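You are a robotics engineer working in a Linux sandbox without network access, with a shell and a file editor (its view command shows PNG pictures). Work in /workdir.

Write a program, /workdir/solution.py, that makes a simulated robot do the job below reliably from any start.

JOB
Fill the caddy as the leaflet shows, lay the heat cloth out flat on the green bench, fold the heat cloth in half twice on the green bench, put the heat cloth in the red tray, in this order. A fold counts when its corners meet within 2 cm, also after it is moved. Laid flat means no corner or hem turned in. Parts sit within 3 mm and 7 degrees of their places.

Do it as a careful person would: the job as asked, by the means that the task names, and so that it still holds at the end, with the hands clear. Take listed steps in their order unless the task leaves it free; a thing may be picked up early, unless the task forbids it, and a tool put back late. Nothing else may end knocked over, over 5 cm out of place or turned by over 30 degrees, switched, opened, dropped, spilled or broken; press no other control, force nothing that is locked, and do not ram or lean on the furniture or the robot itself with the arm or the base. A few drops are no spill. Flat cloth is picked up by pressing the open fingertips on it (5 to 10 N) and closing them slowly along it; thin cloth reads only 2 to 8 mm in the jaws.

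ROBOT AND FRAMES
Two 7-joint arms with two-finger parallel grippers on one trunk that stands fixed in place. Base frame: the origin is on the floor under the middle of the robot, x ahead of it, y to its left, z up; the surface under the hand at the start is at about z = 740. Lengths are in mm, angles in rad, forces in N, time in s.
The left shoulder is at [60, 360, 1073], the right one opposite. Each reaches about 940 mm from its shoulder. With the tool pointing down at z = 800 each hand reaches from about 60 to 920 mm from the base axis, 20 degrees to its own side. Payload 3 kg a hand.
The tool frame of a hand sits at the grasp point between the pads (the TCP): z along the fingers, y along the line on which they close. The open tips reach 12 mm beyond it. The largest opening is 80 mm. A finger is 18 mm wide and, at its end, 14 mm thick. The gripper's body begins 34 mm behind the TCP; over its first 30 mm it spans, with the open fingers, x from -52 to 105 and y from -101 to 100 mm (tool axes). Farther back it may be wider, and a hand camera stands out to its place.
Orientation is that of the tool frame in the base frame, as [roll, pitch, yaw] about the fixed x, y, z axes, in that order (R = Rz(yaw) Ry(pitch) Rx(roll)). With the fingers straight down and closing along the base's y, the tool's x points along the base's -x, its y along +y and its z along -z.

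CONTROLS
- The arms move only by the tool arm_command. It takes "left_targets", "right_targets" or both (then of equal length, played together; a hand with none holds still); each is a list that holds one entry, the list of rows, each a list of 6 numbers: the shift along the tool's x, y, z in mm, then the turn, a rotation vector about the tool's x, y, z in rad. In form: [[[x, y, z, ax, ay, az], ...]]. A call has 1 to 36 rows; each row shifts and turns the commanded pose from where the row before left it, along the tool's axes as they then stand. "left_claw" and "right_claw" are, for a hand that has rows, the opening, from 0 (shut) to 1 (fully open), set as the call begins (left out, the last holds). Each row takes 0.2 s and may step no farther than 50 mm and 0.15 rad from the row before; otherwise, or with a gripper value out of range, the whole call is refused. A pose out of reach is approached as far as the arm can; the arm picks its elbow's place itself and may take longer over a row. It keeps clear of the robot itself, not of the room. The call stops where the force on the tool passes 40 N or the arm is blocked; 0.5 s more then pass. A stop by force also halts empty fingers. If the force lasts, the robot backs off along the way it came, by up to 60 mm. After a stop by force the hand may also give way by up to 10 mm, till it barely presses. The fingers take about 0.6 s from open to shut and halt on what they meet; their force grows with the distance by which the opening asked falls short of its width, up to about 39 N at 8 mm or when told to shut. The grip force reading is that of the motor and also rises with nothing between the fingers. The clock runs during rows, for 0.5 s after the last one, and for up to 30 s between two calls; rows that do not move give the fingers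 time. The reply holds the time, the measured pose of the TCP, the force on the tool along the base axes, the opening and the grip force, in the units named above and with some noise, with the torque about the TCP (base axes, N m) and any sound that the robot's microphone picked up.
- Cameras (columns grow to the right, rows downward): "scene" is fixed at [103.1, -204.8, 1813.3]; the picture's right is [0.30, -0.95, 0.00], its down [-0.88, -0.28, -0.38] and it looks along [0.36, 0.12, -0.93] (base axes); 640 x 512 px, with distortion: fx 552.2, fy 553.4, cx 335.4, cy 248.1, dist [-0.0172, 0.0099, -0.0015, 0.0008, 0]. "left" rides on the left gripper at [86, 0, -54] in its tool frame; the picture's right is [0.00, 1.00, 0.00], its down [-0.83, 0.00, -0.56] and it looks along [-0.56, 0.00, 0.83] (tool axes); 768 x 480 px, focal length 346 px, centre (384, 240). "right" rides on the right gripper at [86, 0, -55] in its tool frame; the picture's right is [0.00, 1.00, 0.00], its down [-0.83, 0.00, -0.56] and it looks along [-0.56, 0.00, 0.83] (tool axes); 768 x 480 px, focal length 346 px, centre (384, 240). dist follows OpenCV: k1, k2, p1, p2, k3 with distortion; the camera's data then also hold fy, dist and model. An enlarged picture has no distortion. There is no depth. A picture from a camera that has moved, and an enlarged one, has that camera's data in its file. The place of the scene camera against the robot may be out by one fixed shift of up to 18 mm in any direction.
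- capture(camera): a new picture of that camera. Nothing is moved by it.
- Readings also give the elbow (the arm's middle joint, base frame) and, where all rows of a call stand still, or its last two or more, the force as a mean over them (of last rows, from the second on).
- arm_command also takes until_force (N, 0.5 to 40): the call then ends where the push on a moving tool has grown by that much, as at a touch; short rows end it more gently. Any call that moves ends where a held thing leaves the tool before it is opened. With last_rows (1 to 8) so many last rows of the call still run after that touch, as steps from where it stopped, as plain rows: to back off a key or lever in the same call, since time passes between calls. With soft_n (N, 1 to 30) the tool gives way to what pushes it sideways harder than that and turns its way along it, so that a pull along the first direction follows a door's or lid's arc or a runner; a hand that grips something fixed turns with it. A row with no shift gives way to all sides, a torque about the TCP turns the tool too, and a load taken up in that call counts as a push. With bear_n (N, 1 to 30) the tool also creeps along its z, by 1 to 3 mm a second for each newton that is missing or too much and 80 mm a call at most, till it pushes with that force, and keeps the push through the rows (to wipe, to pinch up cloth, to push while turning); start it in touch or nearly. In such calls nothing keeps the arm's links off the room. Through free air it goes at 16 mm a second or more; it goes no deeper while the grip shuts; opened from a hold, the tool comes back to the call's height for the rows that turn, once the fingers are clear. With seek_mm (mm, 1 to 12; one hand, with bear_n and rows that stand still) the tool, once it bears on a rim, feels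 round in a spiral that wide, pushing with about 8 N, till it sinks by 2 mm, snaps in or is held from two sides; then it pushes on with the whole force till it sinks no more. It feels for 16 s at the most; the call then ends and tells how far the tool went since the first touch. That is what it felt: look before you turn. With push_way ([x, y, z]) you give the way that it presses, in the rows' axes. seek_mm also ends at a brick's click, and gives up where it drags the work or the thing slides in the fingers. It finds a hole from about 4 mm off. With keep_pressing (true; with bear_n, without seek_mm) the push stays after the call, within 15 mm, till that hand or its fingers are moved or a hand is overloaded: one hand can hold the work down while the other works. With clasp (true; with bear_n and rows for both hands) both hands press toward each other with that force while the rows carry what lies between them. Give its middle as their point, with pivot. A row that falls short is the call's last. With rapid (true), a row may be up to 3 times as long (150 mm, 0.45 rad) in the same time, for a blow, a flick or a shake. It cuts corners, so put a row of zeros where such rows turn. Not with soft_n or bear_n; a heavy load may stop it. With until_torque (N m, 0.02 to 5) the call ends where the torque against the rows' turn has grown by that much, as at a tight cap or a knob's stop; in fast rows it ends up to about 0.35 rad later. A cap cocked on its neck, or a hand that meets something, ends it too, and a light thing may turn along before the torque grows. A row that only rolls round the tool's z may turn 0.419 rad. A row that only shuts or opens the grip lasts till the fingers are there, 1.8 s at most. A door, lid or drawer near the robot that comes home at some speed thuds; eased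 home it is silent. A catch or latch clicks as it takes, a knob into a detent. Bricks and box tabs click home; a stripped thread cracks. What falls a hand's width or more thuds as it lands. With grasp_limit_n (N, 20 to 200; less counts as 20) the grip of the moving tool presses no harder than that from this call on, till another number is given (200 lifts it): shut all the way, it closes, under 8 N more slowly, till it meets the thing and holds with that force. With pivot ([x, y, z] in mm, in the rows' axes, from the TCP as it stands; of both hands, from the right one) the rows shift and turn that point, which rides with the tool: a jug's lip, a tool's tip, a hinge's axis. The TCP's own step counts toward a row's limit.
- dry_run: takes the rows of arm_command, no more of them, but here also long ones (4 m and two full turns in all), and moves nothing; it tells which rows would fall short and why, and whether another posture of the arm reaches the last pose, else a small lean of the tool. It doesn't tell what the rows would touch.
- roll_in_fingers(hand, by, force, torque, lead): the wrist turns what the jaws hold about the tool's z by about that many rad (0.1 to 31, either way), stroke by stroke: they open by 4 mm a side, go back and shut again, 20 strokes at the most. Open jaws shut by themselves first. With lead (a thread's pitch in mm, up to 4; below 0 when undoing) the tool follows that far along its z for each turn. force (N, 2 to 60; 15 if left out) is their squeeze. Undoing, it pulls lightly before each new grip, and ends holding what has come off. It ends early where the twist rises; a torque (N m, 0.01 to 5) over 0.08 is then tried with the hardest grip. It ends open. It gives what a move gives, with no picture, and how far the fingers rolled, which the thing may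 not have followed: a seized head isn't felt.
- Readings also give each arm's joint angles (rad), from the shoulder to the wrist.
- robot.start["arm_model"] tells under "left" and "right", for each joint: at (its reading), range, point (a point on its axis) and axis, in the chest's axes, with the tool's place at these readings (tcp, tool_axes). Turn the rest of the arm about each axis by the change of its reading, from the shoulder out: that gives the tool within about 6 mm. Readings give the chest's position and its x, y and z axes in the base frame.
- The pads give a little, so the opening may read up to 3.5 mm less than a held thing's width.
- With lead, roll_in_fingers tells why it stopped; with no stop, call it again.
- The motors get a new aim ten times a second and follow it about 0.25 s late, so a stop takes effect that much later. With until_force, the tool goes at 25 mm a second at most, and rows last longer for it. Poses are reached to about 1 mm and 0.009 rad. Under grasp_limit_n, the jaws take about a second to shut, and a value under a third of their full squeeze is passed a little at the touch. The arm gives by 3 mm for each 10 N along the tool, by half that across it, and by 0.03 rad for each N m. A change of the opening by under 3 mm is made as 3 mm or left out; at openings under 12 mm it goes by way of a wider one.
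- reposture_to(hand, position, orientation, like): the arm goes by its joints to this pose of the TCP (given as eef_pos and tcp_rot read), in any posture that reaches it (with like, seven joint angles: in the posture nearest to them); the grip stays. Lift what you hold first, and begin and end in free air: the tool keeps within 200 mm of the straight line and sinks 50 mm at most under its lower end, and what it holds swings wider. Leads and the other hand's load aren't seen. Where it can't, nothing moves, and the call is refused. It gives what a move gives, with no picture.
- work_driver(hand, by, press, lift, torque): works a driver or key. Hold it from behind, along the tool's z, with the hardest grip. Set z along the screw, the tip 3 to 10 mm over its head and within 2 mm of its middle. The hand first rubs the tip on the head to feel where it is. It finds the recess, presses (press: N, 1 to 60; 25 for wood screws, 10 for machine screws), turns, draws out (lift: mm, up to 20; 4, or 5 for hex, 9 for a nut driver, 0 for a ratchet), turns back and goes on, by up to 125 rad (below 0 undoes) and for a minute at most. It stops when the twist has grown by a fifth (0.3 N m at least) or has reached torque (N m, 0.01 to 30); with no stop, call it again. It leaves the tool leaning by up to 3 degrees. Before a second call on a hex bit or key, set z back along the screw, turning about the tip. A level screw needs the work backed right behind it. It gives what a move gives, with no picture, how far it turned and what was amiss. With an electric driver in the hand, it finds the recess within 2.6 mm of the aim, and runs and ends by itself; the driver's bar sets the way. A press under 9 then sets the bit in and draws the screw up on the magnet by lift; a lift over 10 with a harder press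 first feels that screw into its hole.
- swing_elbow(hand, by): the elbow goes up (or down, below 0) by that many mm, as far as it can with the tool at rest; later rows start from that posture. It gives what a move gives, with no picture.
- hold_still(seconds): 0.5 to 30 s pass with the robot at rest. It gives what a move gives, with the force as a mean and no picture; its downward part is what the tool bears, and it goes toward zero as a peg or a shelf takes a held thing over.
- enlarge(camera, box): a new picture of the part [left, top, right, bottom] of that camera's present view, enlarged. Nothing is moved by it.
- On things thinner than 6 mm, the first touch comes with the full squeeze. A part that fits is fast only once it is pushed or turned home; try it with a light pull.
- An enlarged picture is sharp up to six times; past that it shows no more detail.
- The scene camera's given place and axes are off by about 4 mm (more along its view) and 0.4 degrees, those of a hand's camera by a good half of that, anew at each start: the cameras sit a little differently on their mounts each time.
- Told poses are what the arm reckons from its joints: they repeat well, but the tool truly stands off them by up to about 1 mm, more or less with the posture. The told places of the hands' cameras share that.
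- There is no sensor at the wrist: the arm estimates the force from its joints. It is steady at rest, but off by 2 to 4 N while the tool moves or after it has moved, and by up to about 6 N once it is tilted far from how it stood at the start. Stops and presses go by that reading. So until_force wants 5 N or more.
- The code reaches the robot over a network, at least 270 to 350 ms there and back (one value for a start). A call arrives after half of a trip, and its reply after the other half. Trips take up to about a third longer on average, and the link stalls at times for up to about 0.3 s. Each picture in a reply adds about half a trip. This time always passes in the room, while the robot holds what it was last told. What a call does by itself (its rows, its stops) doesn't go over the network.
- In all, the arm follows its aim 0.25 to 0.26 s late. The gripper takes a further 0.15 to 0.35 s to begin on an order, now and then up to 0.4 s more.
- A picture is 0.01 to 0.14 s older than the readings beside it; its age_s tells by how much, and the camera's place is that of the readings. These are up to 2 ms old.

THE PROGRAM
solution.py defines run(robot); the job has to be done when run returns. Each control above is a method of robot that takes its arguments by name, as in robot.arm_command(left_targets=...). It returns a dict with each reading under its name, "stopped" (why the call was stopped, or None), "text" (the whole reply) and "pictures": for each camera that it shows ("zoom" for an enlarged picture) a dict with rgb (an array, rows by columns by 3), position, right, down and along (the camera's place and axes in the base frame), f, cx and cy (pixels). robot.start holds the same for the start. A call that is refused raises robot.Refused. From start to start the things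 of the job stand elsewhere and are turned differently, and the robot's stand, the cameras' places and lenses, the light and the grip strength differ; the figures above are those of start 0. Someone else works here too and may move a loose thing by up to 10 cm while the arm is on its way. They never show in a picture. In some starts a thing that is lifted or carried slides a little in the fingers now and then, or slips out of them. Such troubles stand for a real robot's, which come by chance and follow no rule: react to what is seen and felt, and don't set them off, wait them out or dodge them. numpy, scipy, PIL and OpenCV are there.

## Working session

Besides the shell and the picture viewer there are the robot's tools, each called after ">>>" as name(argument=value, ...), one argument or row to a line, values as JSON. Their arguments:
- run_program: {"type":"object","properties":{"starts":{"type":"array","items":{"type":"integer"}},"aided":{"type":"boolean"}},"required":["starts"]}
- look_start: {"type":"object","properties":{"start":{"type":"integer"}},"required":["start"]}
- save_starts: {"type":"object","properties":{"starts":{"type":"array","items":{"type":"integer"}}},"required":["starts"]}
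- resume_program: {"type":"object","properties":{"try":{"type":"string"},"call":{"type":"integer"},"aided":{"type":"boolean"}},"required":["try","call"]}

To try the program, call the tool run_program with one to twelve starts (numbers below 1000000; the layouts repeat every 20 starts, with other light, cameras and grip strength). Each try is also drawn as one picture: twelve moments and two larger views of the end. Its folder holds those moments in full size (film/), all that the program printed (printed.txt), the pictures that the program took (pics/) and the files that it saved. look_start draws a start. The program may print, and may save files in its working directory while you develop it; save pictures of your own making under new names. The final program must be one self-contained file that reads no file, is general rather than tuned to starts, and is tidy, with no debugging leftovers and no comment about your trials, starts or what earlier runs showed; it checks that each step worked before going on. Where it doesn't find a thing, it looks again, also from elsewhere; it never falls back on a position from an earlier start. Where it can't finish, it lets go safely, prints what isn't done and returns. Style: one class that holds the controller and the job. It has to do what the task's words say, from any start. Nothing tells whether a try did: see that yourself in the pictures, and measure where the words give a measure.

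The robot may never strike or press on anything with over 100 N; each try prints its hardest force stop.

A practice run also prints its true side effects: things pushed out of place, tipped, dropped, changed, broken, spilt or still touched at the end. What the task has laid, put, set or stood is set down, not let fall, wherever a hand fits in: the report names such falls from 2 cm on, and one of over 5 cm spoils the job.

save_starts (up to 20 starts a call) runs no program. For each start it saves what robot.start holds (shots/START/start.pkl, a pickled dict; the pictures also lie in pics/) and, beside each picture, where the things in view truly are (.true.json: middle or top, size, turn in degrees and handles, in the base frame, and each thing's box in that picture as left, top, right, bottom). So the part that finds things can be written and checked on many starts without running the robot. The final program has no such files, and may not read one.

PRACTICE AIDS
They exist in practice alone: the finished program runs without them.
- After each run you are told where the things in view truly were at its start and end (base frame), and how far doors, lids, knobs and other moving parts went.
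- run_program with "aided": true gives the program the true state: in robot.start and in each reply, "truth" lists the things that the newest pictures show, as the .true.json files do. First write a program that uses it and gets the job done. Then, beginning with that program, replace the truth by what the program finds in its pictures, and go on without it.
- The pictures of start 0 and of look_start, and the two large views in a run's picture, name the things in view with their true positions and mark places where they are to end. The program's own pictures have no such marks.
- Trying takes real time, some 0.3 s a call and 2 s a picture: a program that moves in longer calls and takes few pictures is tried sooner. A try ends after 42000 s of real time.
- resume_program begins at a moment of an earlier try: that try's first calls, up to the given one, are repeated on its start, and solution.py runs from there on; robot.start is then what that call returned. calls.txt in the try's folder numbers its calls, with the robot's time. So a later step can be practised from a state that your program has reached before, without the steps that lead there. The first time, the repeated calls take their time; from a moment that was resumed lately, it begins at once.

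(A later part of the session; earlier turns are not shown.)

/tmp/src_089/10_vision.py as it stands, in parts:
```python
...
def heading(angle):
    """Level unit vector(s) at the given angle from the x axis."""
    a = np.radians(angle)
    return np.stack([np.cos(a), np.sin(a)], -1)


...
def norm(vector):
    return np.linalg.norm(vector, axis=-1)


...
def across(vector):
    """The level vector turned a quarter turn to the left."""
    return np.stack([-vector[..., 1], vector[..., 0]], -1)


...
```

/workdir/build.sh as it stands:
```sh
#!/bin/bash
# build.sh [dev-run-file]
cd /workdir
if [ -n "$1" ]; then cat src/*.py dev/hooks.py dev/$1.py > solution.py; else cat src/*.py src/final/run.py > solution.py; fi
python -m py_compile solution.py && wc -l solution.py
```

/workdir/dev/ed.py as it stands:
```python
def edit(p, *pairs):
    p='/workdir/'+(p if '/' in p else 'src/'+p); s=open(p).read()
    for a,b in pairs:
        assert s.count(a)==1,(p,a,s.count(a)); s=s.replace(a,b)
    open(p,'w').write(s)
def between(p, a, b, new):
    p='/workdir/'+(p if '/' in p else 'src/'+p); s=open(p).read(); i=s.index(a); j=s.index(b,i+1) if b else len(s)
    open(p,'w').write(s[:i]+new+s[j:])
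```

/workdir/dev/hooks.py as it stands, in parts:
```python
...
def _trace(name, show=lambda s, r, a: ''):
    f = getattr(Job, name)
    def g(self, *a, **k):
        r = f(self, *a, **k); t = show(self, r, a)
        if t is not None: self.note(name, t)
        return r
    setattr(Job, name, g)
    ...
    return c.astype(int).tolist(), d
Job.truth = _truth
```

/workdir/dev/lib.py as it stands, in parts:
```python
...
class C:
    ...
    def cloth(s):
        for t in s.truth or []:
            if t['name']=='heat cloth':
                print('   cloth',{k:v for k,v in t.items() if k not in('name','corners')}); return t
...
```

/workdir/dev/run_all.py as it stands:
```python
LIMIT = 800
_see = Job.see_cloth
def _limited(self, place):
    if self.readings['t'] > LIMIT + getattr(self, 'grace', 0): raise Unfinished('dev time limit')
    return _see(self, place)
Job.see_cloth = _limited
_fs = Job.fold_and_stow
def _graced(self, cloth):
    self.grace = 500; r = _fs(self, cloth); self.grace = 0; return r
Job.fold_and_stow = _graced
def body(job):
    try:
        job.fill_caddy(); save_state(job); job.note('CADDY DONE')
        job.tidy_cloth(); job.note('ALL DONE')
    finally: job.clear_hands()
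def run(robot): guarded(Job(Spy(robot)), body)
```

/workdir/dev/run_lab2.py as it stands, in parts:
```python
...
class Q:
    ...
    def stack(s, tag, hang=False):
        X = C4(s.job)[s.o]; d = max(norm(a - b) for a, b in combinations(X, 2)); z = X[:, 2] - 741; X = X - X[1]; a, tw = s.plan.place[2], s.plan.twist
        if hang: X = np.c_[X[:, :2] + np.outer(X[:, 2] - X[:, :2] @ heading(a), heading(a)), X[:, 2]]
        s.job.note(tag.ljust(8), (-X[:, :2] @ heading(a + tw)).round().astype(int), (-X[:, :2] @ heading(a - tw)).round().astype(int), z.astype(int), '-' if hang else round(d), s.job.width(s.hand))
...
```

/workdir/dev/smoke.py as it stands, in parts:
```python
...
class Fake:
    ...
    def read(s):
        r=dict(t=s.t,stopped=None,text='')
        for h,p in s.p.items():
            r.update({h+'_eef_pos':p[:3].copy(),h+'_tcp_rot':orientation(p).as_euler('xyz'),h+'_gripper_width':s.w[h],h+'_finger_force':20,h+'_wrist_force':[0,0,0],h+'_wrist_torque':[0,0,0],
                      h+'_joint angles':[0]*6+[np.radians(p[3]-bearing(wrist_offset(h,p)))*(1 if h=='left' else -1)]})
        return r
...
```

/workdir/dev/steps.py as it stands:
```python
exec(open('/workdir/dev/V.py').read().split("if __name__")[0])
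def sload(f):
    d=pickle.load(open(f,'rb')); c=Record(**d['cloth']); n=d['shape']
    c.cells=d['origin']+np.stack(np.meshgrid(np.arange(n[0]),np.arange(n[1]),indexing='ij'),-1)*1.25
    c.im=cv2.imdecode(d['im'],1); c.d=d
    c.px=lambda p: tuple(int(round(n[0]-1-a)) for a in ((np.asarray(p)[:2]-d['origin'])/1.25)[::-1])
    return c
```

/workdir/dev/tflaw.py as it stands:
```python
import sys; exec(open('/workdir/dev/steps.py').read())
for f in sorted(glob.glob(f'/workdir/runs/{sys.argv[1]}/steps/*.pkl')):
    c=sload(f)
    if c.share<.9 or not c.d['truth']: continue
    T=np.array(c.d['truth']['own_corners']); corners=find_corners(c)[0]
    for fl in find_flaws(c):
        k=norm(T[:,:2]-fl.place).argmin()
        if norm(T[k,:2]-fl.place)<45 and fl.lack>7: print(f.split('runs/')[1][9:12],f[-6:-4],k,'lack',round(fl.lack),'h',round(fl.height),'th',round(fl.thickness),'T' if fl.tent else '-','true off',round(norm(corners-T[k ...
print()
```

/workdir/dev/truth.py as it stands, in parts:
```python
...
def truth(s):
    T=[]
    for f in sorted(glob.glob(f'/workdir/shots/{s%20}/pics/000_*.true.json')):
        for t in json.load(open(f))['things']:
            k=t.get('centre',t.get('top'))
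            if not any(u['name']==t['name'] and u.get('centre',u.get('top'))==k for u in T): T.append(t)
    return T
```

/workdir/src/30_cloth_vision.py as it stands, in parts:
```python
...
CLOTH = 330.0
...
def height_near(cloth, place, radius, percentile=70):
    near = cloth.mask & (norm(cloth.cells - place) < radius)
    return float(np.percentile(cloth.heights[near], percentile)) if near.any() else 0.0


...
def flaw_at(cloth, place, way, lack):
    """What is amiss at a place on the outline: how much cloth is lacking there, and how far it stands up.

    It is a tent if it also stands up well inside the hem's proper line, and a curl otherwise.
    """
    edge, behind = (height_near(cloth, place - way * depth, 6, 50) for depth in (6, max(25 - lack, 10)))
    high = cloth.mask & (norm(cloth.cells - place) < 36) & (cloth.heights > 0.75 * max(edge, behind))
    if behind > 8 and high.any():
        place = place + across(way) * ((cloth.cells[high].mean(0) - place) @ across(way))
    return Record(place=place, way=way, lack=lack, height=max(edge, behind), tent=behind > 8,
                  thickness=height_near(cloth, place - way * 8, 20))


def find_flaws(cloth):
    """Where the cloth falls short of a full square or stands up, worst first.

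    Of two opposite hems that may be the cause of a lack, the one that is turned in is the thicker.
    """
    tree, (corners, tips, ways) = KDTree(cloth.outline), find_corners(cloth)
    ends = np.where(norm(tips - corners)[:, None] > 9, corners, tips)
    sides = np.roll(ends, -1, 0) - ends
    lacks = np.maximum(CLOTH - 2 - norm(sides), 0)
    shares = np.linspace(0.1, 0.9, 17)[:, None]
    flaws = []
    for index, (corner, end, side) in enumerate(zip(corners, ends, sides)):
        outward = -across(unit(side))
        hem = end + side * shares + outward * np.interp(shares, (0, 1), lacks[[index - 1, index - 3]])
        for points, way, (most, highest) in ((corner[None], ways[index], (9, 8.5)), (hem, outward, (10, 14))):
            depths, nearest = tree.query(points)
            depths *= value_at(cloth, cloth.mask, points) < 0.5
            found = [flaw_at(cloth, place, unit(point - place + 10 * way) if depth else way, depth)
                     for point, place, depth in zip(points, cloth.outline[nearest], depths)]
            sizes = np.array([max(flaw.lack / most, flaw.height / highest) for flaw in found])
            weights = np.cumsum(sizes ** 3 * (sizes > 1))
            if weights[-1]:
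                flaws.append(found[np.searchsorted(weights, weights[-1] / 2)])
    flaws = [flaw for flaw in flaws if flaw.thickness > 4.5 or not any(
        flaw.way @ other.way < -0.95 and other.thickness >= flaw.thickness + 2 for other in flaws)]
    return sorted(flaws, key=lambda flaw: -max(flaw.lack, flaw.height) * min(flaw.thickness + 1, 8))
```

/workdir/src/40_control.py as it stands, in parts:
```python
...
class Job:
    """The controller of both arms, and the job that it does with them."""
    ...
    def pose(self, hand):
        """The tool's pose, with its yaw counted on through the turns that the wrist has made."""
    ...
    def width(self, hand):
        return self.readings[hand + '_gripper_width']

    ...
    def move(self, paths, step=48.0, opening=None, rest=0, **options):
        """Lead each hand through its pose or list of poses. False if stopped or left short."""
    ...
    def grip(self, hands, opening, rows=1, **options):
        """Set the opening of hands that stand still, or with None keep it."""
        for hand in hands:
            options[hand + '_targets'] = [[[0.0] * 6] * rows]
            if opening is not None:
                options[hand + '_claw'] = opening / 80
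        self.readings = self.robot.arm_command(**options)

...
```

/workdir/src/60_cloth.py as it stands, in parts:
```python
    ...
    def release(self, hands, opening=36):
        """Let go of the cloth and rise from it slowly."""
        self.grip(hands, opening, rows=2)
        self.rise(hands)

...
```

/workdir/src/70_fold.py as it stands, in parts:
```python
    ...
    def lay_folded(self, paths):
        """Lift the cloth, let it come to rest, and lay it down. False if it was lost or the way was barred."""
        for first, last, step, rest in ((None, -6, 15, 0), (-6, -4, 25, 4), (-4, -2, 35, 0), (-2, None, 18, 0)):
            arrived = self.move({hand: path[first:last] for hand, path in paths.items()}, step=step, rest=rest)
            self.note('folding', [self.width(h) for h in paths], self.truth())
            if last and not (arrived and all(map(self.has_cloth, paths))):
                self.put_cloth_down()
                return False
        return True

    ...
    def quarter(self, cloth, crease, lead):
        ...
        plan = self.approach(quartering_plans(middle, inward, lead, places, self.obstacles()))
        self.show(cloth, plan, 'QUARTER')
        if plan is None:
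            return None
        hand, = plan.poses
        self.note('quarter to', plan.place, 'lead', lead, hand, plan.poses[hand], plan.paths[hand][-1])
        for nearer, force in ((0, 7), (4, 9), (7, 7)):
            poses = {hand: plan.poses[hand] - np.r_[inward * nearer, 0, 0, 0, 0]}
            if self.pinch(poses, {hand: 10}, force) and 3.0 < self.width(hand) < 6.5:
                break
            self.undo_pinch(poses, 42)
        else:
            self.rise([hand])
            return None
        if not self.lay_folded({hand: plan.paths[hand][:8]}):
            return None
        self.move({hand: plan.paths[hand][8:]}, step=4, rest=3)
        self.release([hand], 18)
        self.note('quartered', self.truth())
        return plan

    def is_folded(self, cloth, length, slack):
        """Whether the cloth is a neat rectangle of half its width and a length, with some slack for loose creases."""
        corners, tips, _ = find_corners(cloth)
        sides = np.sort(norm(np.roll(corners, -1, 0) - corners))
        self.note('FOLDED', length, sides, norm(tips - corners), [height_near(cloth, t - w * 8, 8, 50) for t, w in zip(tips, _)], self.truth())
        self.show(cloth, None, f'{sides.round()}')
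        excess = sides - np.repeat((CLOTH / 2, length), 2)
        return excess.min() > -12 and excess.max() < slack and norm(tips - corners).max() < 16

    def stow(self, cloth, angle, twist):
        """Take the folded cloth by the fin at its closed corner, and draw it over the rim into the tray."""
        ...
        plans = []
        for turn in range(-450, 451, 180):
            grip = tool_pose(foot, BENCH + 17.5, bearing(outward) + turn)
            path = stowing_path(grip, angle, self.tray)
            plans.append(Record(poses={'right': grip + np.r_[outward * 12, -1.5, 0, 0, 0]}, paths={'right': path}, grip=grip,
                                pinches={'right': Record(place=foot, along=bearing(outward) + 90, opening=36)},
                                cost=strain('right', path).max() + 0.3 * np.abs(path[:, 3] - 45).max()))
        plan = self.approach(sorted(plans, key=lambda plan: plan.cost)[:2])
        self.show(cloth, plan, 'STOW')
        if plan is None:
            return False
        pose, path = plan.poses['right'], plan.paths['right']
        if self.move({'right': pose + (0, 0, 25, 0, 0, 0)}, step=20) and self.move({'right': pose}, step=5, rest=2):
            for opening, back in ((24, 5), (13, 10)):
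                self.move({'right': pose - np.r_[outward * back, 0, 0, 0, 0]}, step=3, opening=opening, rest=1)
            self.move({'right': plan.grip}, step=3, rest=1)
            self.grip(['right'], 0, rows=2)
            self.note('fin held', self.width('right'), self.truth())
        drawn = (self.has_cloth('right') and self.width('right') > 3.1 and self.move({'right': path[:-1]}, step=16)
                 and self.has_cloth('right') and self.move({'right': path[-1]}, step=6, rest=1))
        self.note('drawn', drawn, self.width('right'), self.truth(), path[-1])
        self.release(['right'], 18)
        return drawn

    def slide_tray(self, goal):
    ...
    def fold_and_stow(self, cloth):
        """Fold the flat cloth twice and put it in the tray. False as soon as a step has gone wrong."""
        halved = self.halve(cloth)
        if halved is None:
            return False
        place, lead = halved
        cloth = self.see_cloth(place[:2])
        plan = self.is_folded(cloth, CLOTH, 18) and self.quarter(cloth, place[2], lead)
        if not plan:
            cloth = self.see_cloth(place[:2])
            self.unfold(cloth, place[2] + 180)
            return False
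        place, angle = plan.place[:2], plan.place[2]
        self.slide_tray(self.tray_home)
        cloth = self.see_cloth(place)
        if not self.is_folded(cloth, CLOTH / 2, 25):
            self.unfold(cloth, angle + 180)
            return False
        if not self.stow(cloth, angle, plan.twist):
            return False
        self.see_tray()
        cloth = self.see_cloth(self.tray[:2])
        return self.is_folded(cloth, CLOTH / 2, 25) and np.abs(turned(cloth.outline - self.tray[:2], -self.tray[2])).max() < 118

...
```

```bash
cd /workdir && python dev/tflaw.py '097_start1*' | tr '|' '\n' | paste - - - 
```

```text
140 02 0 lack 7 h 50 th 3 T true off 2 z 0 	 140 02 3 lack 23 h 15 th 14 T true off 90 z 0 	 142 03 1 lack 14 h 13 th 15 T true off 19 z 0 
 142 04 1 lack 13 h 10 th 13 T true off 29 z 0 	 142 05 1 lack 14 h 9 th 10 T true off 29 z 0 	 142 06 1 lack 8 h 17 th 15 - true off 16 z 18 
 143 03 3 lack 44 h 14 th 14 T true off 86 z 0 	 143 03 2 lack 28 h 23 th 23 T true off 67 z 23 	 143 03 1 lack 19 h 17 th 15 T true off 21 z 0 
 143 04 3 lack 45 h 14 th 14 T true off 87 z 0 	 143 04 1 lack 13 h 17 th 13 T true off 12 z 0 	 143 04 2 lack 15 h 17 th 15 T true off 11 z 1 
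 143 04 2 lack 11 h 15 th 15 T true off 11 z 1 	 143 05 3 lack 47 h 9 th 10 T true off 91 z 0 	 143 05 2 lack 12 h 15 th 15 T true off 10 z 1 
 143 06 3 lack 45 h 9 th 10 T true off 89 z 0 	 143 06 2 lack 11 h 17 th 17 T true off 11 z 4 	 146 02 3 lack 63 h 3 th 3 - true off 67 z 1 
 146 02 2 lack 9 h 14 th 15 T true off 12 z 0 	 146 02 3 lack 25 h 3 th 3 - true off 67 z 1 	 146 03 1 lack 11 h 13 th 13 T true off 17 z 0 
 146 04 1 lack 14 h 7 th 8 - true off 30 z 0 	 146 05 1 lack 15 h 8 th 8 - true off 30 z 0 	 147 03 3 lack 21 h 10 th 10 T true off 20 z 0 
 147 03 2 lack 15 h 17 th 17 T true off 16 z 0 	 147 04 1 lack 12 h 14 th 14 T true off 23 z 0 	 147 04 3 lack 10 h 8 th 8 - true off 12 z 10 
 147 05 1 lack 16 h 11 th 11 T true off 29 z 0 	 147 05 3 lack 10 h 8 th 8 - true off 12 z 11 	 147 06 1 lack 15 h 10 th 11 T true off 29 z 0 
 147 07 1 lack 8 h 9 th 8 - true off 20 z 0 	 147 08 1 lack 7 h 9 th 8 - true off 19 z 0 	 147 09 1 lack 7 h 9 th 8 - true off 19 z 0 
 148 02 3 lack 7 h 19 th 23 T true off 9 z 7 	 148 02 0 lack 10 h 3 th 4 - true off 8 z 0 	 148 03 3 lack 14 h 8 th 14 - true off 19 z 7 
 148 03 0 lack 15 h 6 th 6 - true off 13 z 0 	 149 02 3 lack 7 h 47 th 10 T true off 12 z 0 	 149 02 3 lack 10 h 8 th 8 - true off 12 z 0 
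 150 05 1 lack 14 h 15 th 14 T true off 18 z 0 	 150 06 3 lack 15 h 9 th 5 - true off 23 z 14 	 150 07 3 lack 15 h 8 th 4 - true off 23 z 14 
 151 05 0 lack 21 h 19 th 17 T true off 15 z 0 	 151 05 0 lack 11 h 15 th 17 T true off 15 z 0 	 151 05 3 lack 17 h 4 th 6 - true off 33 z 5 
 151 06 3 lack 23 h 53 th 6 T true off 36 z 5 	 151 06 0 lack 19 h 19 th 17 T true off 19 z 0 	 151 06 0 lack 11 h 17 th 17 T true off 19 z 0 
 151 06 3 lack 27 h 3 th 4 - true off 36 z 5 	 151 07 3 lack 21 h 55 th 3 T true off 25 z 5 	 151 07 3 lack 18 h 2 th 3 - true off 25 z 5 
 152 03 2 lack 13 h 17 th 17 T true off 12 z 0 	 152 06 1 lack 7 h 9 th 7 T true off 8 z 0 	 
```

```bash
cd /workdir && python - <<'E'
exec(open('/workdir/dev/ed.py').read())
between('30_cloth_vision.py', '''    high = cloth.mask & (norm(cloth.cells - place) < 36)''', "def find_flaws", '''    thickness = height_near(cloth, place - way * 8, 20)
    height, tent = min(max(edge, behind), 2 * thickness + 3), behind > 8 and thickness > 6.5
    high = cloth.mask & (norm(cloth.cells - place) < 36) & (cloth.heights > 0.75 * height)
    if tent and high.any():
        place = place + across(way) * ((cloth.cells[high].mean(0) - place) @ across(way))
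    return Record(place=place, way=way, lack=lack, height=height, tent=tent, thickness=thickness)


''')
edit('70_fold.py', ("3.0 < self.width(hand) < 6.5", "2.8 < self.width(hand) < 6.5"),
('''        if not self.lay_folded({hand: plan.paths[hand][:8]}):
            return None
        self.move({hand: plan.paths[hand][8:]}, step=4, rest=3)
        self.release([hand], 18)
''','''        path, back = plan.paths[hand], -heading(plan.place[2])
        again = [path[7] + np.r_[back * distance, rise, 0, 0, 0] for distance, rise in ((0, 10), (60, 130), (160, 255))]
        for lift in (path[:2], again, again, again):
            if not self.lay_folded({hand: np.vstack([lift, path[2:8]])}):
                return None
            self.move({hand: path[8:]}, step=4, rest=3)
            self.stack(plan)
        self.release([hand], 18)
'''),
("def is_folded(self, cloth, length, slack):", "def is_folded(self, cloth, length, slack, crease):"),
('''        return excess.min() > -12 and excess.max() < slack and norm(tips - corners).max() < 16
''','''        loose = (corners - cloth.centre) @ heading(crease) < -55
        return excess.min() > -12 and excess.max() < slack and (norm(tips - corners) < np.where(loose, 16, 40)).all()
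'''),
("self.is_folded(cloth, CLOTH, 18)", "self.is_folded(cloth, CLOTH, 18, place[2])"),
("if not self.is_folded(cloth, CLOTH / 2, 25):", "if not self.is_folded(cloth, CLOTH / 2, 25, angle):"),
('''        if not self.stow(cloth, angle, plan.twist):
            return False
''','''        angle = self.stow(cloth, angle, plan.twist)
        if angle is None:
            return False
'''),
("return self.is_folded(cloth, CLOTH / 2, 25) and np.abs(", "return self.is_folded(cloth, CLOTH / 2, 25, angle) and np.abs("),
('''        self.show(cloth, plan, 'STOW')
        if plan is None:
            return False
''','''        self.show(cloth, plan, 'STOW')
        if plan is None:
            return None
'''),
("self.width('right') > 3.1 and", "self.width('right') > 2.8 and"),
("        return drawn\n", "        return angle + path[-1, 3] - plan.grip[3] if drawn else None\n"),
('''self.note('folding', [self.width(h) for h in paths], self.truth())
            ''', ''),
)
edit('dev/hooks.py', ("Job.truth = _truth", '''Job.truth = _truth
def _stack(self, plan, tag='stack'):
    t = [t for t in (self.robot.capture(camera='scene').get('truth') or []) if 'own_corners' in t] if self.robot.start.get('truth') else []
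    if not t: return
    X = np.array(t[0]['own_corners'])
    if not hasattr(plan, 'order'): plan.order = np.argsort(X[:, 2])
    X = X[plan.order]; d = max(norm(a - b) for a, b in combinations(X, 2)); z = X[:, 2] - 741; X = X - X[1]; a, tw = plan.place[2], plan.twist
    self.note(tag, plan.order, 'crease', (-X[:, :2] @ heading(a + tw)).round().astype(int), 'spine', (-X[:, :2] @ heading(a - tw)).round().astype(int), 'z', z.astype(int), round(d), [self.width(h) for h in plan.poses])
Job.stack = _stack
def _elbow(s, r, a):
    low = [(h, np.round(s.readings[h + '_elbow']), s.pose(h).round()) for h in a[0] if s.readings[h + '_elbow'][2] < 1150]
    if low and s.readings['t'] > getattr(s, 'te', 0): s.te = s.readings['t'] + 30; return 'ELBOW', low
_trace('move', _elbow)'''))
E
grep -n "place, angle = plan.place" -B3 -A16 src/70_fold.py; ./build.sh run_all && python dev/smoke.py 089_start136 2>&1 | tail -5
```

```text
153-            cloth = self.see_cloth(place[:2])
154-            self.unfold(cloth, place[2] + 180)
155-            return False
156:        place, angle = plan.place[:2], plan.place[2]
157-        self.slide_tray(self.tray_home)
158-        cloth = self.see_cloth(place)
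159-        if not self.is_folded(cloth, CLOTH / 2, 25, angle):
160-            self.unfold(cloth, angle + 180)
161-            return False
162-        angle = self.stow(cloth, angle, plan.twist)
163-        if angle is None:
164-            return False
165-        self.see_tray()
166-        cloth = self.see_cloth(self.tray[:2])
167-        return self.is_folded(cloth, CLOTH / 2, 25, angle) and np.abs(turned(cloth.outline - self.tray[:2], -self.tray[2])).max() < 118
168-
169-    def tidy_cloth(self):
170-        """Spread the cloth, fold it twice and put it in the tray. After a mishap, spread it anew."""
171-        self.see_tray()
172-        for hand in SHOULDERS:
2194 solution.py
  File "<string>", line 1246, in reach
  File "<string>", line 1242, in travel
  File "<string>", line 2091, in g
  File "<string>", line 2176, in _elbow
KeyError: 'right_elbow'
```

```bash
cd /workdir && sed -i "s/if s.readings\[h + '_elbow'\]\[2\] < 1150\]/if s.readings.get(h + '_elbow', [0, 0, 1e4])[2] < 1150]/" dev/hooks.py && sed -i 's/^LIMIT = 800/LIMIT = 900/' dev/run_all.py && ./build.sh run_all && python dev/smoke.py 089_start136 2>&1 | tail -5 | cut -c1-200
```

```text
2194 solution.py
2194 solution.py
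start136 [ 542. -376.    0.] sq [ 540. -120.    5.] 36.0 half (array([ 490., -110.,  183.]), 93) q (array([630., -90., -75.]), np.float64(-45.0), ('r', array([183.,  22.]), np.float64(-30.0))) -134.98
    [('rub', 2, 0), ('FLIP co1.0 co1.0', 2, 0), ('lay', [[635.0, 79.0, 760.0, -90.0, 24.0, 0.0], [635.0, -224.0, 757.0, 90.0, 0.0, 0.0]]), ('co1.0', 1, 0), ('lay', [[644.0, 64.0, 757.0, 45.0, 0.0, 0.0
start136 [ 542. -376.    0.] sq [ 540. -120.    5.] 36.0 half (array([490., -70., 186.]), 276) q (array([630., -90., -60.]), np.float64(45.0), ('r', array([  7., -22.]), np.float64(75.0))) -134.427658
    [('rub', 2, 0), ('co1.0 co1.0', 2, 0), ('lay', [[363.0, 84.0, 757.0, -90.0, 0.0, 0.0], [363.0, -224.0, 757.0, 90.0, 0.0, 0.0]]), ('co1.0', 1, 0), ('lay', [[644.0, 64.0, 757.0, 45.0, 0.0, 0.0]])] 5
```

>>> run_program(
  starts=[153,154,155,156,157,158,159,162,165,166,167,171],
  aided=true,
)

```text
start 153: the program ran to its end; ended at 964 s after 404 calls; force stops 1, the hardest at 55 N; side effects: none; picture: runs/104_start153/film.png
truly, at the start (base frame, mm): wooden caddy middle [434.0, 157.0, 757.0], turned -64.0 degrees; green stringer tube middle [513.0, 323.0, 797.0], turned -61.0 degrees; red stringer tube middle [577.0, 330.0, 797.0], turned -77.0 degrees; blue stringer tube middle [555.0, 254.0, 797.0], turned -76.0 degrees; black stringer tube middle [595.0, 169.0, 797.0], turned -117.0 degrees; short candle middle [292.0, 378.0, 779.0], turned -63.0 degrees; short candle middle [433.0, 374.0, 779.0], turned -110.0 degrees; candle block middle [311.0, 76.0, 765.0], turned -175.0 degrees; glue bottle middle [300.0, 159.0, 784.0], turned -57.0 degrees; heat cloth middle [472.0, -73.0, 758.0], its own corners [[408.0, 42.0, 742.0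], [391.0, -91.0, 744.0], [483.0, -220.0, 741.0], [561.0, 18.0, 741.0]], 36% lying open; green bench top [570.0, -57.0, 740.0], turned 90.0 degrees; kit tray top [440.0, -435.0, 744.0], turned -90.0 degrees; leaflet middle [757.0, 215.0, 873.0], turned -94.0 degrees; red tray middle [440.0, -435.0, 755.0], turned -90.0 degrees
truly, at the end (base frame, mm): wooden caddy middle [438.0, 162.0, 757.0], turned -65.0 degrees; green stringer tube middle [491.0, 116.0, 805.0], turned -62.0 degrees; red stringer tube middle [437.0, 230.0, 805.0], turned -78.0 degrees; blue stringer tube middle [473.0, 154.0, 805.0], turned -76.0 degrees; black stringer tube middle [455.0, 192.0, 805.0], turned -119.0 degrees; short candle middle [388.0, 204.0, 787.0], turned -155.0 degrees; short candle middle [405.0, 167.0, 787.0], turned -103.0 degrees; candle block middle [421.0, 133.0, 773.0], turned 115.0 degrees; glue bottle middle [439.0, 96.0, 792.0], turned -56.0 degrees; heat cloth middle [480.0, -128.0, 742.0], its own corners [[255.0, -61.0, 741.0], [543.0, 98.0, 746.0], [703.0, -197.0, 749.0], [412.0, -311.0, 773.0]], 98% lying open; green bench top [570.0, -57.0, 740.0], turned 90.0 degrees; kit tray top [442.0, -439.0, 744.0], turned -90.0 degrees; red tray middle [442.0, -439.0, 755.0], turned -90.0 degrees; leaflet middle [757.0, 215.0, 873.0], turned -94.0 degrees

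start 154: the program ran to its end; ended at 965 s after 418 calls; force stops 0; side effects: none; picture: runs/104_start154/film.png
truly, at the start (base frame, mm): wooden caddy middle [509.0, 473.0, 757.0], turned 88.0 degrees; green stringer tube middle [600.0, 277.0, 797.0], turned -82.0 degrees; red stringer tube middle [542.0, 294.0, 797.0], turned -83.0 degrees; blue stringer tube middle [666.0, 150.0, 797.0], turned -113.0 degrees; black stringer tube middle [661.0, 247.0, 797.0], turned -76.0 degrees; short candle middle [417.0, 464.0, 779.0], turned -115.0 degrees; short candle middle [429.0, 338.0, 779.0], turned -78.0 degrees; candle block middle [605.0, 425.0, 765.0], turned 99.0 degrees; glue bottle middle [537.0, 239.0, 784.0], turned 91.0 degrees; heat cloth middle [547.0, -53.0, 759.0], its own corners [[515.0, 38.0, 748.0], [447.0, -61.0, 751.0], [546.0, -197.0, 741.0], [639.0, -23.0, 741.0]], 34% lying open; green bench top [670.0, -7.0, 740.0], turned 90.0 degrees; kit tray top [540.0, -385.0, 744.0], turned -90.0 degrees; red tray middle [540.0, -385.0, 755.0], turned -90.0 degrees; leaflet middle [850.0, 299.0, 873.0], turned -101.0 degrees
truly, at the end (base frame, mm): wooden caddy middle [511.0, 467.0, 757.0], turned 88.0 degrees; green stringer tube middle [486.0, 530.0, 805.0], turned -84.0 degrees; red stringer tube middle [481.0, 405.0, 805.0], turned -86.0 degrees; blue stringer tube middle [483.0, 488.0, 805.0], turned -118.0 degrees; black stringer tube middle [482.0, 447.0, 805.0], turned -77.0 degrees; short candle middle [538.0, 446.0, 787.0], turned -117.0 degrees; short candle middle [537.0, 406.0, 787.0], turned -79.0 degrees; candle block middle [540.0, 484.0, 773.0], turned 88.0 degrees; glue bottle middle [542.0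, 525.0, 792.0], turned 90.0 degrees; heat cloth middle [611.0, -55.0, 762.0], its own corners [[642.0, -94.0, 741.0], [611.0, -64.0, 741.0], [600.0, -114.0, 742.0], [635.0, -107.0, 741.0]], 18% lying open; green bench top [670.0, -7.0, 740.0], turned 90.0 degrees; kit tray top [542.0, -383.0, 744.0], turned -90.0 degrees; red tray middle [542.0, -383.0, 755.0], turned -90.0 degrees

start 155: the program ran to its end; ended at 804 s after 330 calls; force stops 1, the hardest at 45 N; side effects: none; picture: runs/104_start155/film.png
truly, at the start (base frame, mm): wooden caddy middle [396.0, 235.0, 757.0], turned -165.0 degrees; green stringer tube middle [642.0, 458.0, 797.0], turned -66.0 degrees; red stringer tube middle [553.0, 395.0, 797.0], turned -90.0 degrees; blue stringer tube middle [550.0, 313.0, 797.0], turned -81.0 degrees; black stringer tube middle [554.0, 253.0, 797.0], turned -112.0 degrees; short candle middle [328.0, 518.0, 779.0], turned -118.0 degrees; short candle middle [266.0, 372.0, 779.0], turned -93.0 degrees; candle block middle [416.0, 361.0, 765.0], turned -73.0 degrees; glue bottle middle [415.0, 455.0, 784.0], turned -114.0 degrees; heat cloth middle [448.0, 10.0, 760.0], its own corners [[416.0, 89.0, 767.0], [362.0, -9.0, 745.0], [439.0, -131.0, 741.0], [575.0, 85.0, 741.0]], 34% lying open; green bench top [570.0, 43.0, 740.0], turned 90.0 degrees; kit tray top [440.0, -335.0, 744.0], turned -90.0 degrees; leaflet middle [773.0, 340.0, 873.0], turned -91.0 degrees; red tray middle [440.0, -335.0, 755.0], turned -90.0 degrees
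truly, at the end (base frame, mm): wooden caddy middle [400.0, 235.0, 757.0], turned -166.0 degrees; green stringer tube middle [346.0, 193.0, 805.0], turned -65.0 degrees; red stringer tube middle [469.0, 223.0, 805.0], turned -90.0 degrees; blue stringer tube middle [387.0, 203.0, 805.0], turned -81.0 degrees; black stringer tube middle [427.0, 212.0, 805.0], turned -110.0 degrees; short candle middle [452.0, 277.0, 787.0], turned -124.0 degrees; short candle middle [413.0, 267.0, 787.0], turned 2.0 degrees; candle block middle [375.0, 257.0, 773.0], turned -78.0 degrees; glue bottle middle [335.0, 247.0, 792.0], turned -105.0 degrees; heat cloth middle [439.0, -332.0, 748.0], its own corners [[511.0, -244.0, 754.0], [508.0, -247.0, 747.0], [515.0, -252.0, 748.0], [519.0, -251.0, 751.0]], 27% lying open; green bench top [570.0, 43.0, 740.0], turned 90.0 degrees; kit tray top [443.0, -335.0, 744.0], turned -90.0 degrees; red tray middle [443.0, -335.0, 755.0], turned -90.0 degrees; leaflet middle [773.0, 340.0, 873.0], turned -91.0 degrees

start 156: the program ran to its end; ended at 713 s after 311 calls; force stops 0; side effects: none; picture: runs/104_start156/film.png
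truly, at the start (base frame, mm): wooden caddy middle [520.0, 327.0, 757.0], turned -82.0 degrees; green stringer tube middle [617.0, 415.0, 797.0], turned -101.0 degrees; red stringer tube middle [622.0, 293.0, 797.0], turned -71.0 degrees; blue stringer tube middle [617.0, 201.0, 797.0], turned -62.0 degrees; black stringer tube middle [615.0, 124.0, 797.0], turned -69.0 degrees; short candle middle [412.0, 465.0, 779.0], turned -113.0 degrees; short candle middle [356.0, 261.0, 779.0], turned -127.0 degrees; candle block middle [559.0, 172.0, 765.0], turned -37.0 degrees; glue bottle middle [445.0, 543.0, 784.0], turned 109.0 degrees; heat cloth middle [537.0, -25.0, 759.0], its own corners [[526.0, 71.0, 747.0], [455.0, -52.0, 741.0], [498.0, -168.0, 741.0], [672.0, 14.0, 741.0]], 30% lying open; green bench top [670.0, -7.0, 740.0], turned 90.0 degrees; leaflet middle [829.0, 302.0, 873.0], turned -99.0 degrees; red tray middle [540.0, -385.0, 755.0], turned -90.0 degrees
truly, at the end (base frame, mm): wooden caddy middle [519.0, 330.0, 757.0], turned -83.0 degrees; green stringer tube middle [554.0, 271.0, 805.0], turned -105.0 degrees; red stringer tube middle [539.0, 396.0, 805.0], turned -74.0 degrees; blue stringer tube middle [549.0, 313.0, 805.0], turned -65.0 degrees; black stringer tube middle [544.0, 354.0, 805.0], turned -71.0 degrees; short candle middle [489.0, 346.0, 787.0], turned -151.0 degrees; short candle middle [484.0, 387.0, 787.0], turned -130.0 degrees; candle block middle [493.0, 308.0, 773.0], turned -83.0 degrees; glue bottle middle [498.0, 268.0, 792.0], turned 107.0 degrees; heat cloth middle [550.0, -408.0, 749.0], its own corners [[648.0, -348.0, 746.0], [648.0, -354.0, 745.0], [652.0, -375.0, 748.0], [646.0, -352.0, 749.0]], 26%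 lying open; green bench top [670.0, -7.0, 740.0], turned 90.0 degrees; kit tray top [541.0, -388.0, 744.0], turned -90.0 degrees; red tray middle [541.0, -388.0, 755.0], turned -90.0 degrees

start 157: the program ran to its end; ended at 1092 s after 443 calls; force stops 1, the hardest at 46 N; side effects: none; picture: runs/104_start157/film.png
truly, at the start (base frame, mm): wooden caddy middle [512.0, 123.0, 757.0], turned 175.0 degrees; green stringer tube middle [654.0, 380.0, 797.0], turned -55.0 degrees; red stringer tube middle [596.0, 215.0, 797.0], turned -72.0 degrees; blue stringer tube middle [625.0, 321.0, 797.0], turned -81.0 degrees; black stringer tube middle [775.0, 93.0, 797.0], turned -86.0 degrees; short candle middle [499.0, 435.0, 779.0], turned -122.0 degrees; short candle middle [500.0, 377.0, 779.0], turned -97.0 degrees; candle block middle [413.0, 454.0, 765.0], turned -136.0 degrees; glue bottle middle [628.0, 451.0, 784.0], turned 21.0 degrees; heat cloth middle [622.0, -56.0, 759.0], its own corners [[585.0, 23.0, 746.0], [533.0, -115.0, 741.0], [651.0, -112.0, 769.0], [701.0, -35.0, 741.0]], 32% lying open; green bench top [670.0, -7.0, 740.0], turned 90.0 degrees; kit tray top [540.0, -385.0, 744.0], turned -90.0 degrees; red tray middle [540.0, -385.0, 755.0], turned -90.0 degrees; leaflet middle [835.0, 365.0, 873.0], turned -97.0 degrees
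truly, at the end (base frame, mm): wooden caddy middle [518.0, 123.0, 757.0], turned 173.0 degrees; green stringer tube middle [452.0, 103.0, 805.0], turned -56.0 degrees; red stringer tube middle [577.0, 88.0, 805.0], turned -73.0 degrees; blue stringer tube middle [494.0, 97.0, 805.0], turned -83.0 degrees; black stringer tube middle [535.0, 93.0, 805.0], turned -86.0 degrees; short candle middle [540.0, 149.0, 787.0], turned -122.0 degrees; short candle middle [580.0, 145.0, 787.0], turned -96.0 degrees; candle block middle [503.0, 154.0, 773.0], turned -96.0 degrees; glue bottle middle [461.0, 158.0, 792.0], turned 20.0 degrees; heat cloth middle [494.0, -201.0, 755.0], its own corners [[528.0, -270.0, 746.0], [551.0, -270.0, 763.0], [503.0, -270.0, 766.0], [520.0, -265.0, 744.0]], 24% lying open; green bench top [670.0, -7.0, 740.0], turned 90.0 degrees; kit tray top [542.0, -386.0, 744.0], turned -90.0 degrees; red tray middle [542.0, -386.0, 755.0], turned -90.0 degrees

start 158: the program ran to its end; ended at 947 s after 383 calls; force stops 0; side effects: none; picture: runs/104_start158/film.png
truly, at the start (base frame, mm): wooden caddy middle [499.0, 246.0, 757.0], turned -61.0 degrees; green stringer tube middle [542.0, 391.0, 797.0], turned -92.0 degrees; red stringer tube middle [613.0, 413.0, 797.0], turned -76.0 degrees; blue stringer tube middle [666.0, 189.0, 797.0], turned -113.0 degrees; black stringer tube middle [646.0, 279.0, 797.0], turned -71.0 degrees; short candle middle [448.0, 481.0, 779.0], turned -109.0 degrees; short candle middle [405.0, 381.0, 779.0], turned -57.0 degrees; candle block middle [335.0, 321.0, 765.0], turned -173.0 degrees; glue bottle middle [351.0, 153.0, 784.0], turned 48.0 degrees; heat cloth middle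 [537.0, 56.0, 761.0], its own corners [[473.0, 130.0, 751.0], [480.0, -6.0, 741.0], [583.0, -83.0, 741.0], [626.0, 169.0, 742.0]], 35% lying open; green bench top [620.0, 43.0, 740.0], turned 90.0 degrees; kit tray top [490.0, -335.0, 744.0], turned -90.0 degrees; leaflet middle [811.0, 289.0, 873.0], turned -91.0 degrees; red tray middle [490.0, -335.0, 755.0], turned -90.0 degrees
truly, at the end (base frame, mm): wooden caddy middle [501.0, 250.0, 757.0], turned -62.0 degrees; green stringer tube middle [555.0, 207.0, 805.0], turned -93.0 degrees; red stringer tube middle [497.0, 319.0, 805.0], turned -77.0 degrees; blue stringer tube middle [536.0, 244.0, 805.0], turned -116.0 degrees; black stringer tube middle [517.0, 281.0, 805.0], turned -73.0 degrees; short candle middle [448.0, 290.0, 787.0], turned -111.0 degrees; short candle middle [467.0, 254.0, 787.0], turned -102.0 degrees; candle block middle [484.0, 220.0, 773.0], turned -62.0 degrees; glue bottle middle [504.0, 184.0, 792.0], turned 45.0 degrees; heat cloth middle [492.0, -92.0, 744.0], its own corners [[303.0, 31.0, 741.0], [364.0, -222.0, 742.0], [669.0, -232.0, 741.0], [624.0, 95.0, 752.0]], 86% lying open; green bench top [620.0, 43.0, 740.0], turned 90.0 degrees; kit tray top [491.0, -335.0, 744.0], turned -90.0 degrees; red tray middle [491.0, -335.0, 755.0], turned -90.0 degrees

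start 159: the program ran to its end; ended at 938 s after 381 calls; force stops 0; side effects: none; picture: runs/104_start159/film.png
truly, at the start (base frame, mm): wooden caddy middle [578.0, 426.0, 757.0], turned 76.0 degrees; green stringer tube middle [776.0, 330.0, 797.0], turned -57.0 degrees; red stringer tube middle [631.0, 206.0, 797.0], turned -79.0 degrees; blue stringer tube middle [681.0, 282.0, 797.0], turned -117.0 degrees; black stringer tube middle [722.0, 161.0, 797.0], turned -107.0 degrees; short candle middle [415.0, 391.0, 779.0], turned -85.0 degrees; short candle middle [462.0, 390.0, 779.0], turned -52.0 degrees; candle block middle [571.0, 244.0, 765.0], turned -140.0 degrees; glue bottle middle [776.0, 179.0, 784.0], turned 174.0 degrees; heat cloth middle [570.0, -36.0, 760.0], its own corners [[539.0, 56.0, 749.0], [489.0, -58.0, 742.0], [560.0, -187.0, 741.0], [682.0, 15.0, 741.0]], 32% lying open; green bench top [720.0, -7.0, 740.0], turned 90.0 degrees; kit tray top [590.0, -385.0, 744.0], turned -90.0 degrees; red tray middle [590.0, -385.0, 755.0], turned -90.0 degrees
truly, at the end (base frame, mm): wooden caddy middle [577.0, 423.0, 757.0], turned 75.0 degrees; red stringer tube middle [535.0, 369.0, 805.0], turned -79.0 degrees; blue stringer tube middle [555.0, 451.0, 805.0], turned -117.0 degrees; black stringer tube middle [544.0, 410.0, 805.0], turned -106.0 degrees; short candle middle [588.0, 358.0, 787.0], turned -83.0 degrees; short candle middle [599.0, 398.0, 787.0], turned 88.0 degrees; candle block middle [608.0, 435.0, 773.0], turned -104.0 degrees; glue bottle middle [620.0, 474.0, 792.0], turned -16.0 degrees; heat cloth middle [478.0, 8.0, 750.0], its own corners [[569.0, 52.0, 741.0], [396.0, 120.0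, 756.0], [415.0, 151.0, 764.0], [397.0, -160.0, 741.0]], 36% lying open; green bench top [720.0, -7.0, 740.0], turned 90.0 degrees; kit tray top [590.0, -385.0, 744.0], turned -90.0 degrees; red tray middle [590.0, -385.0, 755.0], turned -90.0 degrees

start 162: the program ran to its end; ended at 817 s after 385 calls; force stops 0; side effects: none; picture: runs/104_start162/film.png
truly, at the start (base frame, mm): wooden caddy middle [596.0, 366.0, 757.0], turned 86.0 degrees; green stringer tube middle [702.0, 461.0, 797.0], turned -86.0 degrees; red stringer tube middle [698.0, 403.0, 797.0], turned -86.0 degrees; blue stringer tube middle [703.0, 346.0, 797.0], turned -56.0 degrees; black stringer tube middle [728.0, 124.0, 797.0], turned -104.0 degrees; short candle middle [531.0, 549.0, 779.0], turned -94.0 degrees; short candle middle [591.0, 498.0, 779.0], turned -55.0 degrees; candle block middle [506.0, 127.0, 765.0], turned -53.0 degrees; glue bottle middle [572.0, 576.0, 784.0], turned -100.0 degrees; heat cloth middle [589.0, 22.0, 760.0], its own corners [[553.0, 127.0, 747.0], [508.0, 3.0, 746.0], [546.0, -110.0, 741.0], [729.0, 63.0, 741.0]], 34% lying open; green bench top [720.0, 43.0, 740.0], turned 90.0 degrees; kit tray top [590.0, -335.0, 744.0], turned -90.0 degrees; red tray middle [590.0, -335.0, 755.0], turned -90.0 degrees
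truly, at the end (base frame, mm): wooden caddy middle [596.0, 366.0, 757.0], turned 87.0 degrees; green stringer tube middle [573.0, 429.0, 805.0], turned -18.0 degrees; red stringer tube middle [736.0, 473.0, 751.0], turned 146.0 degrees; blue stringer tube middle [570.0, 388.0, 805.0], turned 43.0 degrees; black stringer tube middle [567.0, 345.0, 805.0], turned -103.0 degrees; short candle middle [531.0, 549.0, 779.0], turned -94.0 degrees; short candle middle [450.0, 361.0, 779.0], turned -18.0 degrees; candle block middle [506.0, 127.0, 765.0], turned -53.0 degrees; glue bottle middle [572.0, 576.0, 784.0], turned -100.0 degrees; heat cloth middle [589.0, 22.0, 760.0], its own corners [[553.0, 127.0, 747.0], [508.0, 3.0, 746.0], [546.0, -110.0, 741.0], [729.0, 63.0, 741.0]], 34% lying open; green bench top [720.0, 43.0, 740.0], turned 90.0 degrees; kit tray top [590.0, -335.0, 744.0], turned -90.0 degrees; red tray middle [590.0, -335.0, 755.0], turned -90.0 degrees

start 165: the program ran to its end; ended at 977 s after 405 calls; force stops 1, the hardest at 48 N; side effects: none; picture: runs/104_start165/film.png
truly, at the start (base frame, mm): wooden caddy middle [531.0, 165.0, 757.0], turned 81.0 degrees; green stringer tube middle [609.0, 420.0, 797.0], turned -71.0 degrees; red stringer tube middle [620.0, 305.0, 797.0], turned -116.0 degrees; blue stringer tube middle [691.0, 158.0, 797.0], turned -70.0 degrees; black stringer tube middle [665.0, 112.0, 797.0], turned -74.0 degrees; short candle middle [464.0, 464.0, 779.0], turned -91.0 degrees; short candle middle [431.0, 255.0, 779.0], turned -122.0 degrees; candle block middle [650.0, 478.0, 765.0], turned 20.0 degrees; glue bottle middle [556.0, 418.0, 784.0], turned -143.0 degrees; heat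 cloth middle [563.0, -28.0, 759.0], its own corners [[559.0, 71.0, 750.0], [470.0, -29.0, 741.0], [527.0, -171.0, 741.0], [660.0, -26.0, 741.0]], 38% lying open; green bench top [670.0, -7.0, 740.0], turned 90.0 degrees; kit tray top [540.0, -385.0, 744.0], turned -90.0 degrees; red tray middle [540.0, -385.0, 755.0], turned -90.0 degrees; leaflet middle [833.0, 195.0, 873.0], turned -88.0 degrees
truly, at the end (base frame, mm): wooden caddy middle [533.0, 157.0, 757.0], turned 81.0 degrees; green stringer tube middle [515.0, 222.0, 805.0], turned -72.0 degrees; red stringer tube middle [496.0, 98.0, 805.0], turned -114.0 degrees; blue stringer tube middle [507.0, 181.0, 805.0], turned -71.0 degrees; black stringer tube middle [502.0, 140.0, 805.0], turned -73.0 degrees; short candle middle [551.0, 94.0, 787.0], turned -91.0 degrees; short candle middle [557.0, 134.0, 787.0], turned -60.0 degrees; candle block middle [563.0, 172.0, 773.0], turned -9.0 degrees; glue bottle middle [569.0, 211.0, 792.0], turned -140.0 degrees; heat cloth middle [611.0, -147.0, 748.0], its own corners [[563.0, -207.0, 765.0], [556.0, -271.0, 759.0], [424.0, -97.0, 741.0], [640.0, 39.0, 741.0]], 52% lying open; green bench top [670.0, -7.0, 740.0], turned 90.0 degrees; kit tray top [540.0, -387.0, 744.0], turned -90.0 degrees; red tray middle [540.0, -387.0, 755.0], turned -90.0 degrees

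start 166: the program ran to its end; ended at 800 s after 342 calls; force stops 0; side effects: none; picture: runs/104_start166/film.png
truly, at the start (base frame, mm): wooden caddy middle [446.0, 227.0, 757.0], turned -84.0 degrees; green stringer tube middle [590.0, 392.0, 797.0], turned -123.0 degrees; red stringer tube middle [572.0, 202.0, 797.0], turned -84.0 degrees; blue stringer tube middle [609.0, 295.0, 797.0], turned -84.0 degrees; black stringer tube middle [630.0, 222.0, 797.0], turned -128.0 degrees; short candle middle [399.0, 441.0, 779.0], turned -66.0 degrees; short candle middle [312.0, 361.0, 779.0], turned -79.0 degrees; candle block middle [590.0, 520.0, 765.0], turned -145.0 degrees; glue bottle middle [324.0, 151.0, 784.0], turned 113.0 degrees; heat cloth middle [581.0, -35.0, 758.0], its own corners [[565.0, 28.0, 741.0], [535.0, -104.0, 752.0], [598.0, -187.0, 741.0], [690.0, 71.0, 741.0]], 37% lying open; green bench top [620.0, -7.0, 740.0], turned 90.0 degrees; kit tray top [490.0, -385.0, 744.0], turned -90.0 degrees; red tray middle [490.0, -385.0, 755.0], turned -90.0 degrees; leaflet middle [806.0, 271.0, 873.0], turned -97.0 degrees
truly, at the end (base frame, mm): wooden caddy middle [446.0, 228.0, 757.0], turned -84.0 degrees; green stringer tube middle [479.0, 169.0, 805.0], turned -122.0 degrees; red stringer tube middle [468.0, 294.0, 805.0], turned -83.0 degrees; blue stringer tube middle [475.0, 211.0, 805.0], turned -84.0 degrees; black stringer tube middle [472.0, 252.0, 805.0], turned -128.0 degrees; short candle middle [416.0, 244.0, 787.0], turned -123.0 degrees; short candle middle [412.0, 285.0, 787.0], turned 142.0 degrees; candle block middle [420.0, 207.0, 773.0], turned -173.0 degrees; glue bottle middle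 [424.0, 167.0, 792.0], turned 114.0 degrees; heat cloth middle [485.0, -385.0, 748.0], its own corners [[553.0, -297.0, 746.0], [565.0, -308.0, 745.0], [566.0, -308.0, 746.0], [556.0, -306.0, 749.0]], 27% lying open; green bench top [620.0, -7.0, 740.0], turned 90.0 degrees; kit tray top [490.0, -385.0, 744.0], turned -90.0 degrees; red tray middle [490.0, -385.0, 755.0], turned -90.0 degrees

start 167: the program ran to its end; ended at 1000 s after 412 calls; force stops 0; side effects: none; picture: runs/104_start167/film.png
truly, at the start (base frame, mm): wooden caddy middle [425.0, 160.0, 757.0], turned -64.0 degrees; green stringer tube middle [485.0, 374.0, 797.0], turned -62.0 degrees; red stringer tube middle [593.0, 285.0, 797.0], turned -114.0 degrees; blue stringer tube middle [574.0, 229.0, 797.0], turned -60.0 degrees; black stringer tube middle [553.0, 113.0, 797.0], turned -92.0 degrees; short candle middle [424.0, 359.0, 779.0], turned -79.0 degrees; short candle middle [279.0, 314.0, 779.0], turned -125.0 degrees; candle block middle [618.0, 75.0, 765.0], turned 82.0 degrees; glue bottle middle [507.0, 304.0, 784.0], turned 15.0 degrees; heat cloth middle [498.0, -114.0, 763.0], its own corners [[503.0, -33.0, 741.0], [423.0, -134.0, 741.0], [492.0, -257.0, 741.0], [569.0, -38.0, 741.0]], 26% lying open; green bench top [570.0, -57.0, 740.0], turned 90.0 degrees; leaflet middle [774.0, 292.0, 873.0], turned -85.0 degrees; red tray middle [440.0, -435.0, 755.0], turned -90.0 degrees
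truly, at the end (base frame, mm): wooden caddy middle [424.0, 158.0, 757.0], turned -65.0 degrees; green stringer tube middle [477.0, 112.0, 805.0], turned -67.0 degrees; red stringer tube middle [423.0, 226.0, 805.0], turned -112.0 degrees; blue stringer tube middle [459.0, 151.0, 805.0], turned -61.0 degrees; black stringer tube middle [440.0, 189.0, 805.0], turned -92.0 degrees; short candle middle [392.0, 163.0, 787.0], turned -78.0 degrees; short candle middle [374.0, 199.0, 787.0], turned 155.0 degrees; candle block middle [406.0, 129.0, 773.0], turned 115.0 degrees; glue bottle middle [424.0, 92.0, 792.0], turned 21.0 degrees; heat cloth middle [446.0, -448.0, 748.0], its own corners [[539.0, -389.0, 745.0], [535.0, -399.0, 767.0], [530.0, -378.0, 772.0], [528.0, -387.0, 749.0]], 26% lying open; green bench top [570.0, -57.0, 740.0], turned 90.0 degrees; kit tray top [440.0, -436.0, 744.0], turned -90.0 degrees; red tray middle [440.0, -436.0, 755.0], turned -90.0 degrees

start 171: the program ran to its end; ended at 914 s after 370 calls; force stops 1, the hardest at 48 N; side effects: none; picture: runs/104_start171/film.png
truly, at the start (base frame, mm): wooden caddy middle [476.0, 293.0, 757.0], turned -123.0 degrees; green stringer tube middle [583.0, 456.0, 797.0], turned -56.0 degrees; red stringer tube middle [595.0, 357.0, 797.0], turned -89.0 degrees; blue stringer tube middle [631.0, 309.0, 797.0], turned -107.0 degrees; black stringer tube middle [658.0, 125.0, 797.0], turned -72.0 degrees; short candle middle [480.0, 460.0, 779.0], turned -117.0 degrees; short candle middle [383.0, 448.0, 779.0], turned -62.0 degrees; candle block middle [485.0, 511.0, 765.0], turned 169.0 degrees; glue bottle middle [303.0, 305.0, 784.0], turned 95.0 degrees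; heat cloth middle [565.0, -33.0, 759.0], its own corners [[544.0, 47.0, 741.0], [512.0, -82.0, 743.0], [588.0, -185.0, 741.0], [664.0, 34.0, 741.0]], 37% lying open; green bench top [620.0, 43.0, 740.0], turned 90.0 degrees; kit tray top [490.0, -335.0, 744.0], turned -90.0 degrees; red tray middle [490.0, -335.0, 755.0], turned -90.0 degrees; leaflet middle [787.0, 378.0, 873.0], turned -83.0 degrees
truly, at the end (base frame, mm): wooden caddy middle [478.0, 297.0, 757.0], turned -123.0 degrees; green stringer tube middle [468.0, 229.0, 805.0], turned -54.0 degrees; red stringer tube middle [536.0, 335.0, 805.0], turned -87.0 degrees; blue stringer tube middle [491.0, 264.0, 805.0], turned -104.0 degrees; black stringer tube middle [513.0, 299.0, 805.0], turned -71.0 degrees; short candle middle [465.0, 328.0, 787.0], turned -171.0 degrees; short candle middle [487.0, 362.0, 787.0], turned -68.0 degrees; candle block middle [444.0, 297.0, 773.0], turned 147.0 degrees; glue bottle middle [422.0, 262.0, 792.0], turned -37.0 degrees; heat cloth middle [457.0, -49.0, 744.0], its own corners [[367.0, 154.0, 764.0], [659.0, 23.0, 741.0], [497.0, -206.0, 800.0], [460.0, -123.0, 758.0]], 73% lying open; green bench top [620.0, 43.0, 740.0], turned 90.0 degrees; kit tray top [490.0, -335.0, 744.0], turned -90.0 degrees; red tray middle [490.0, -335.0, 755.0], turned -90.0 degrees
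```

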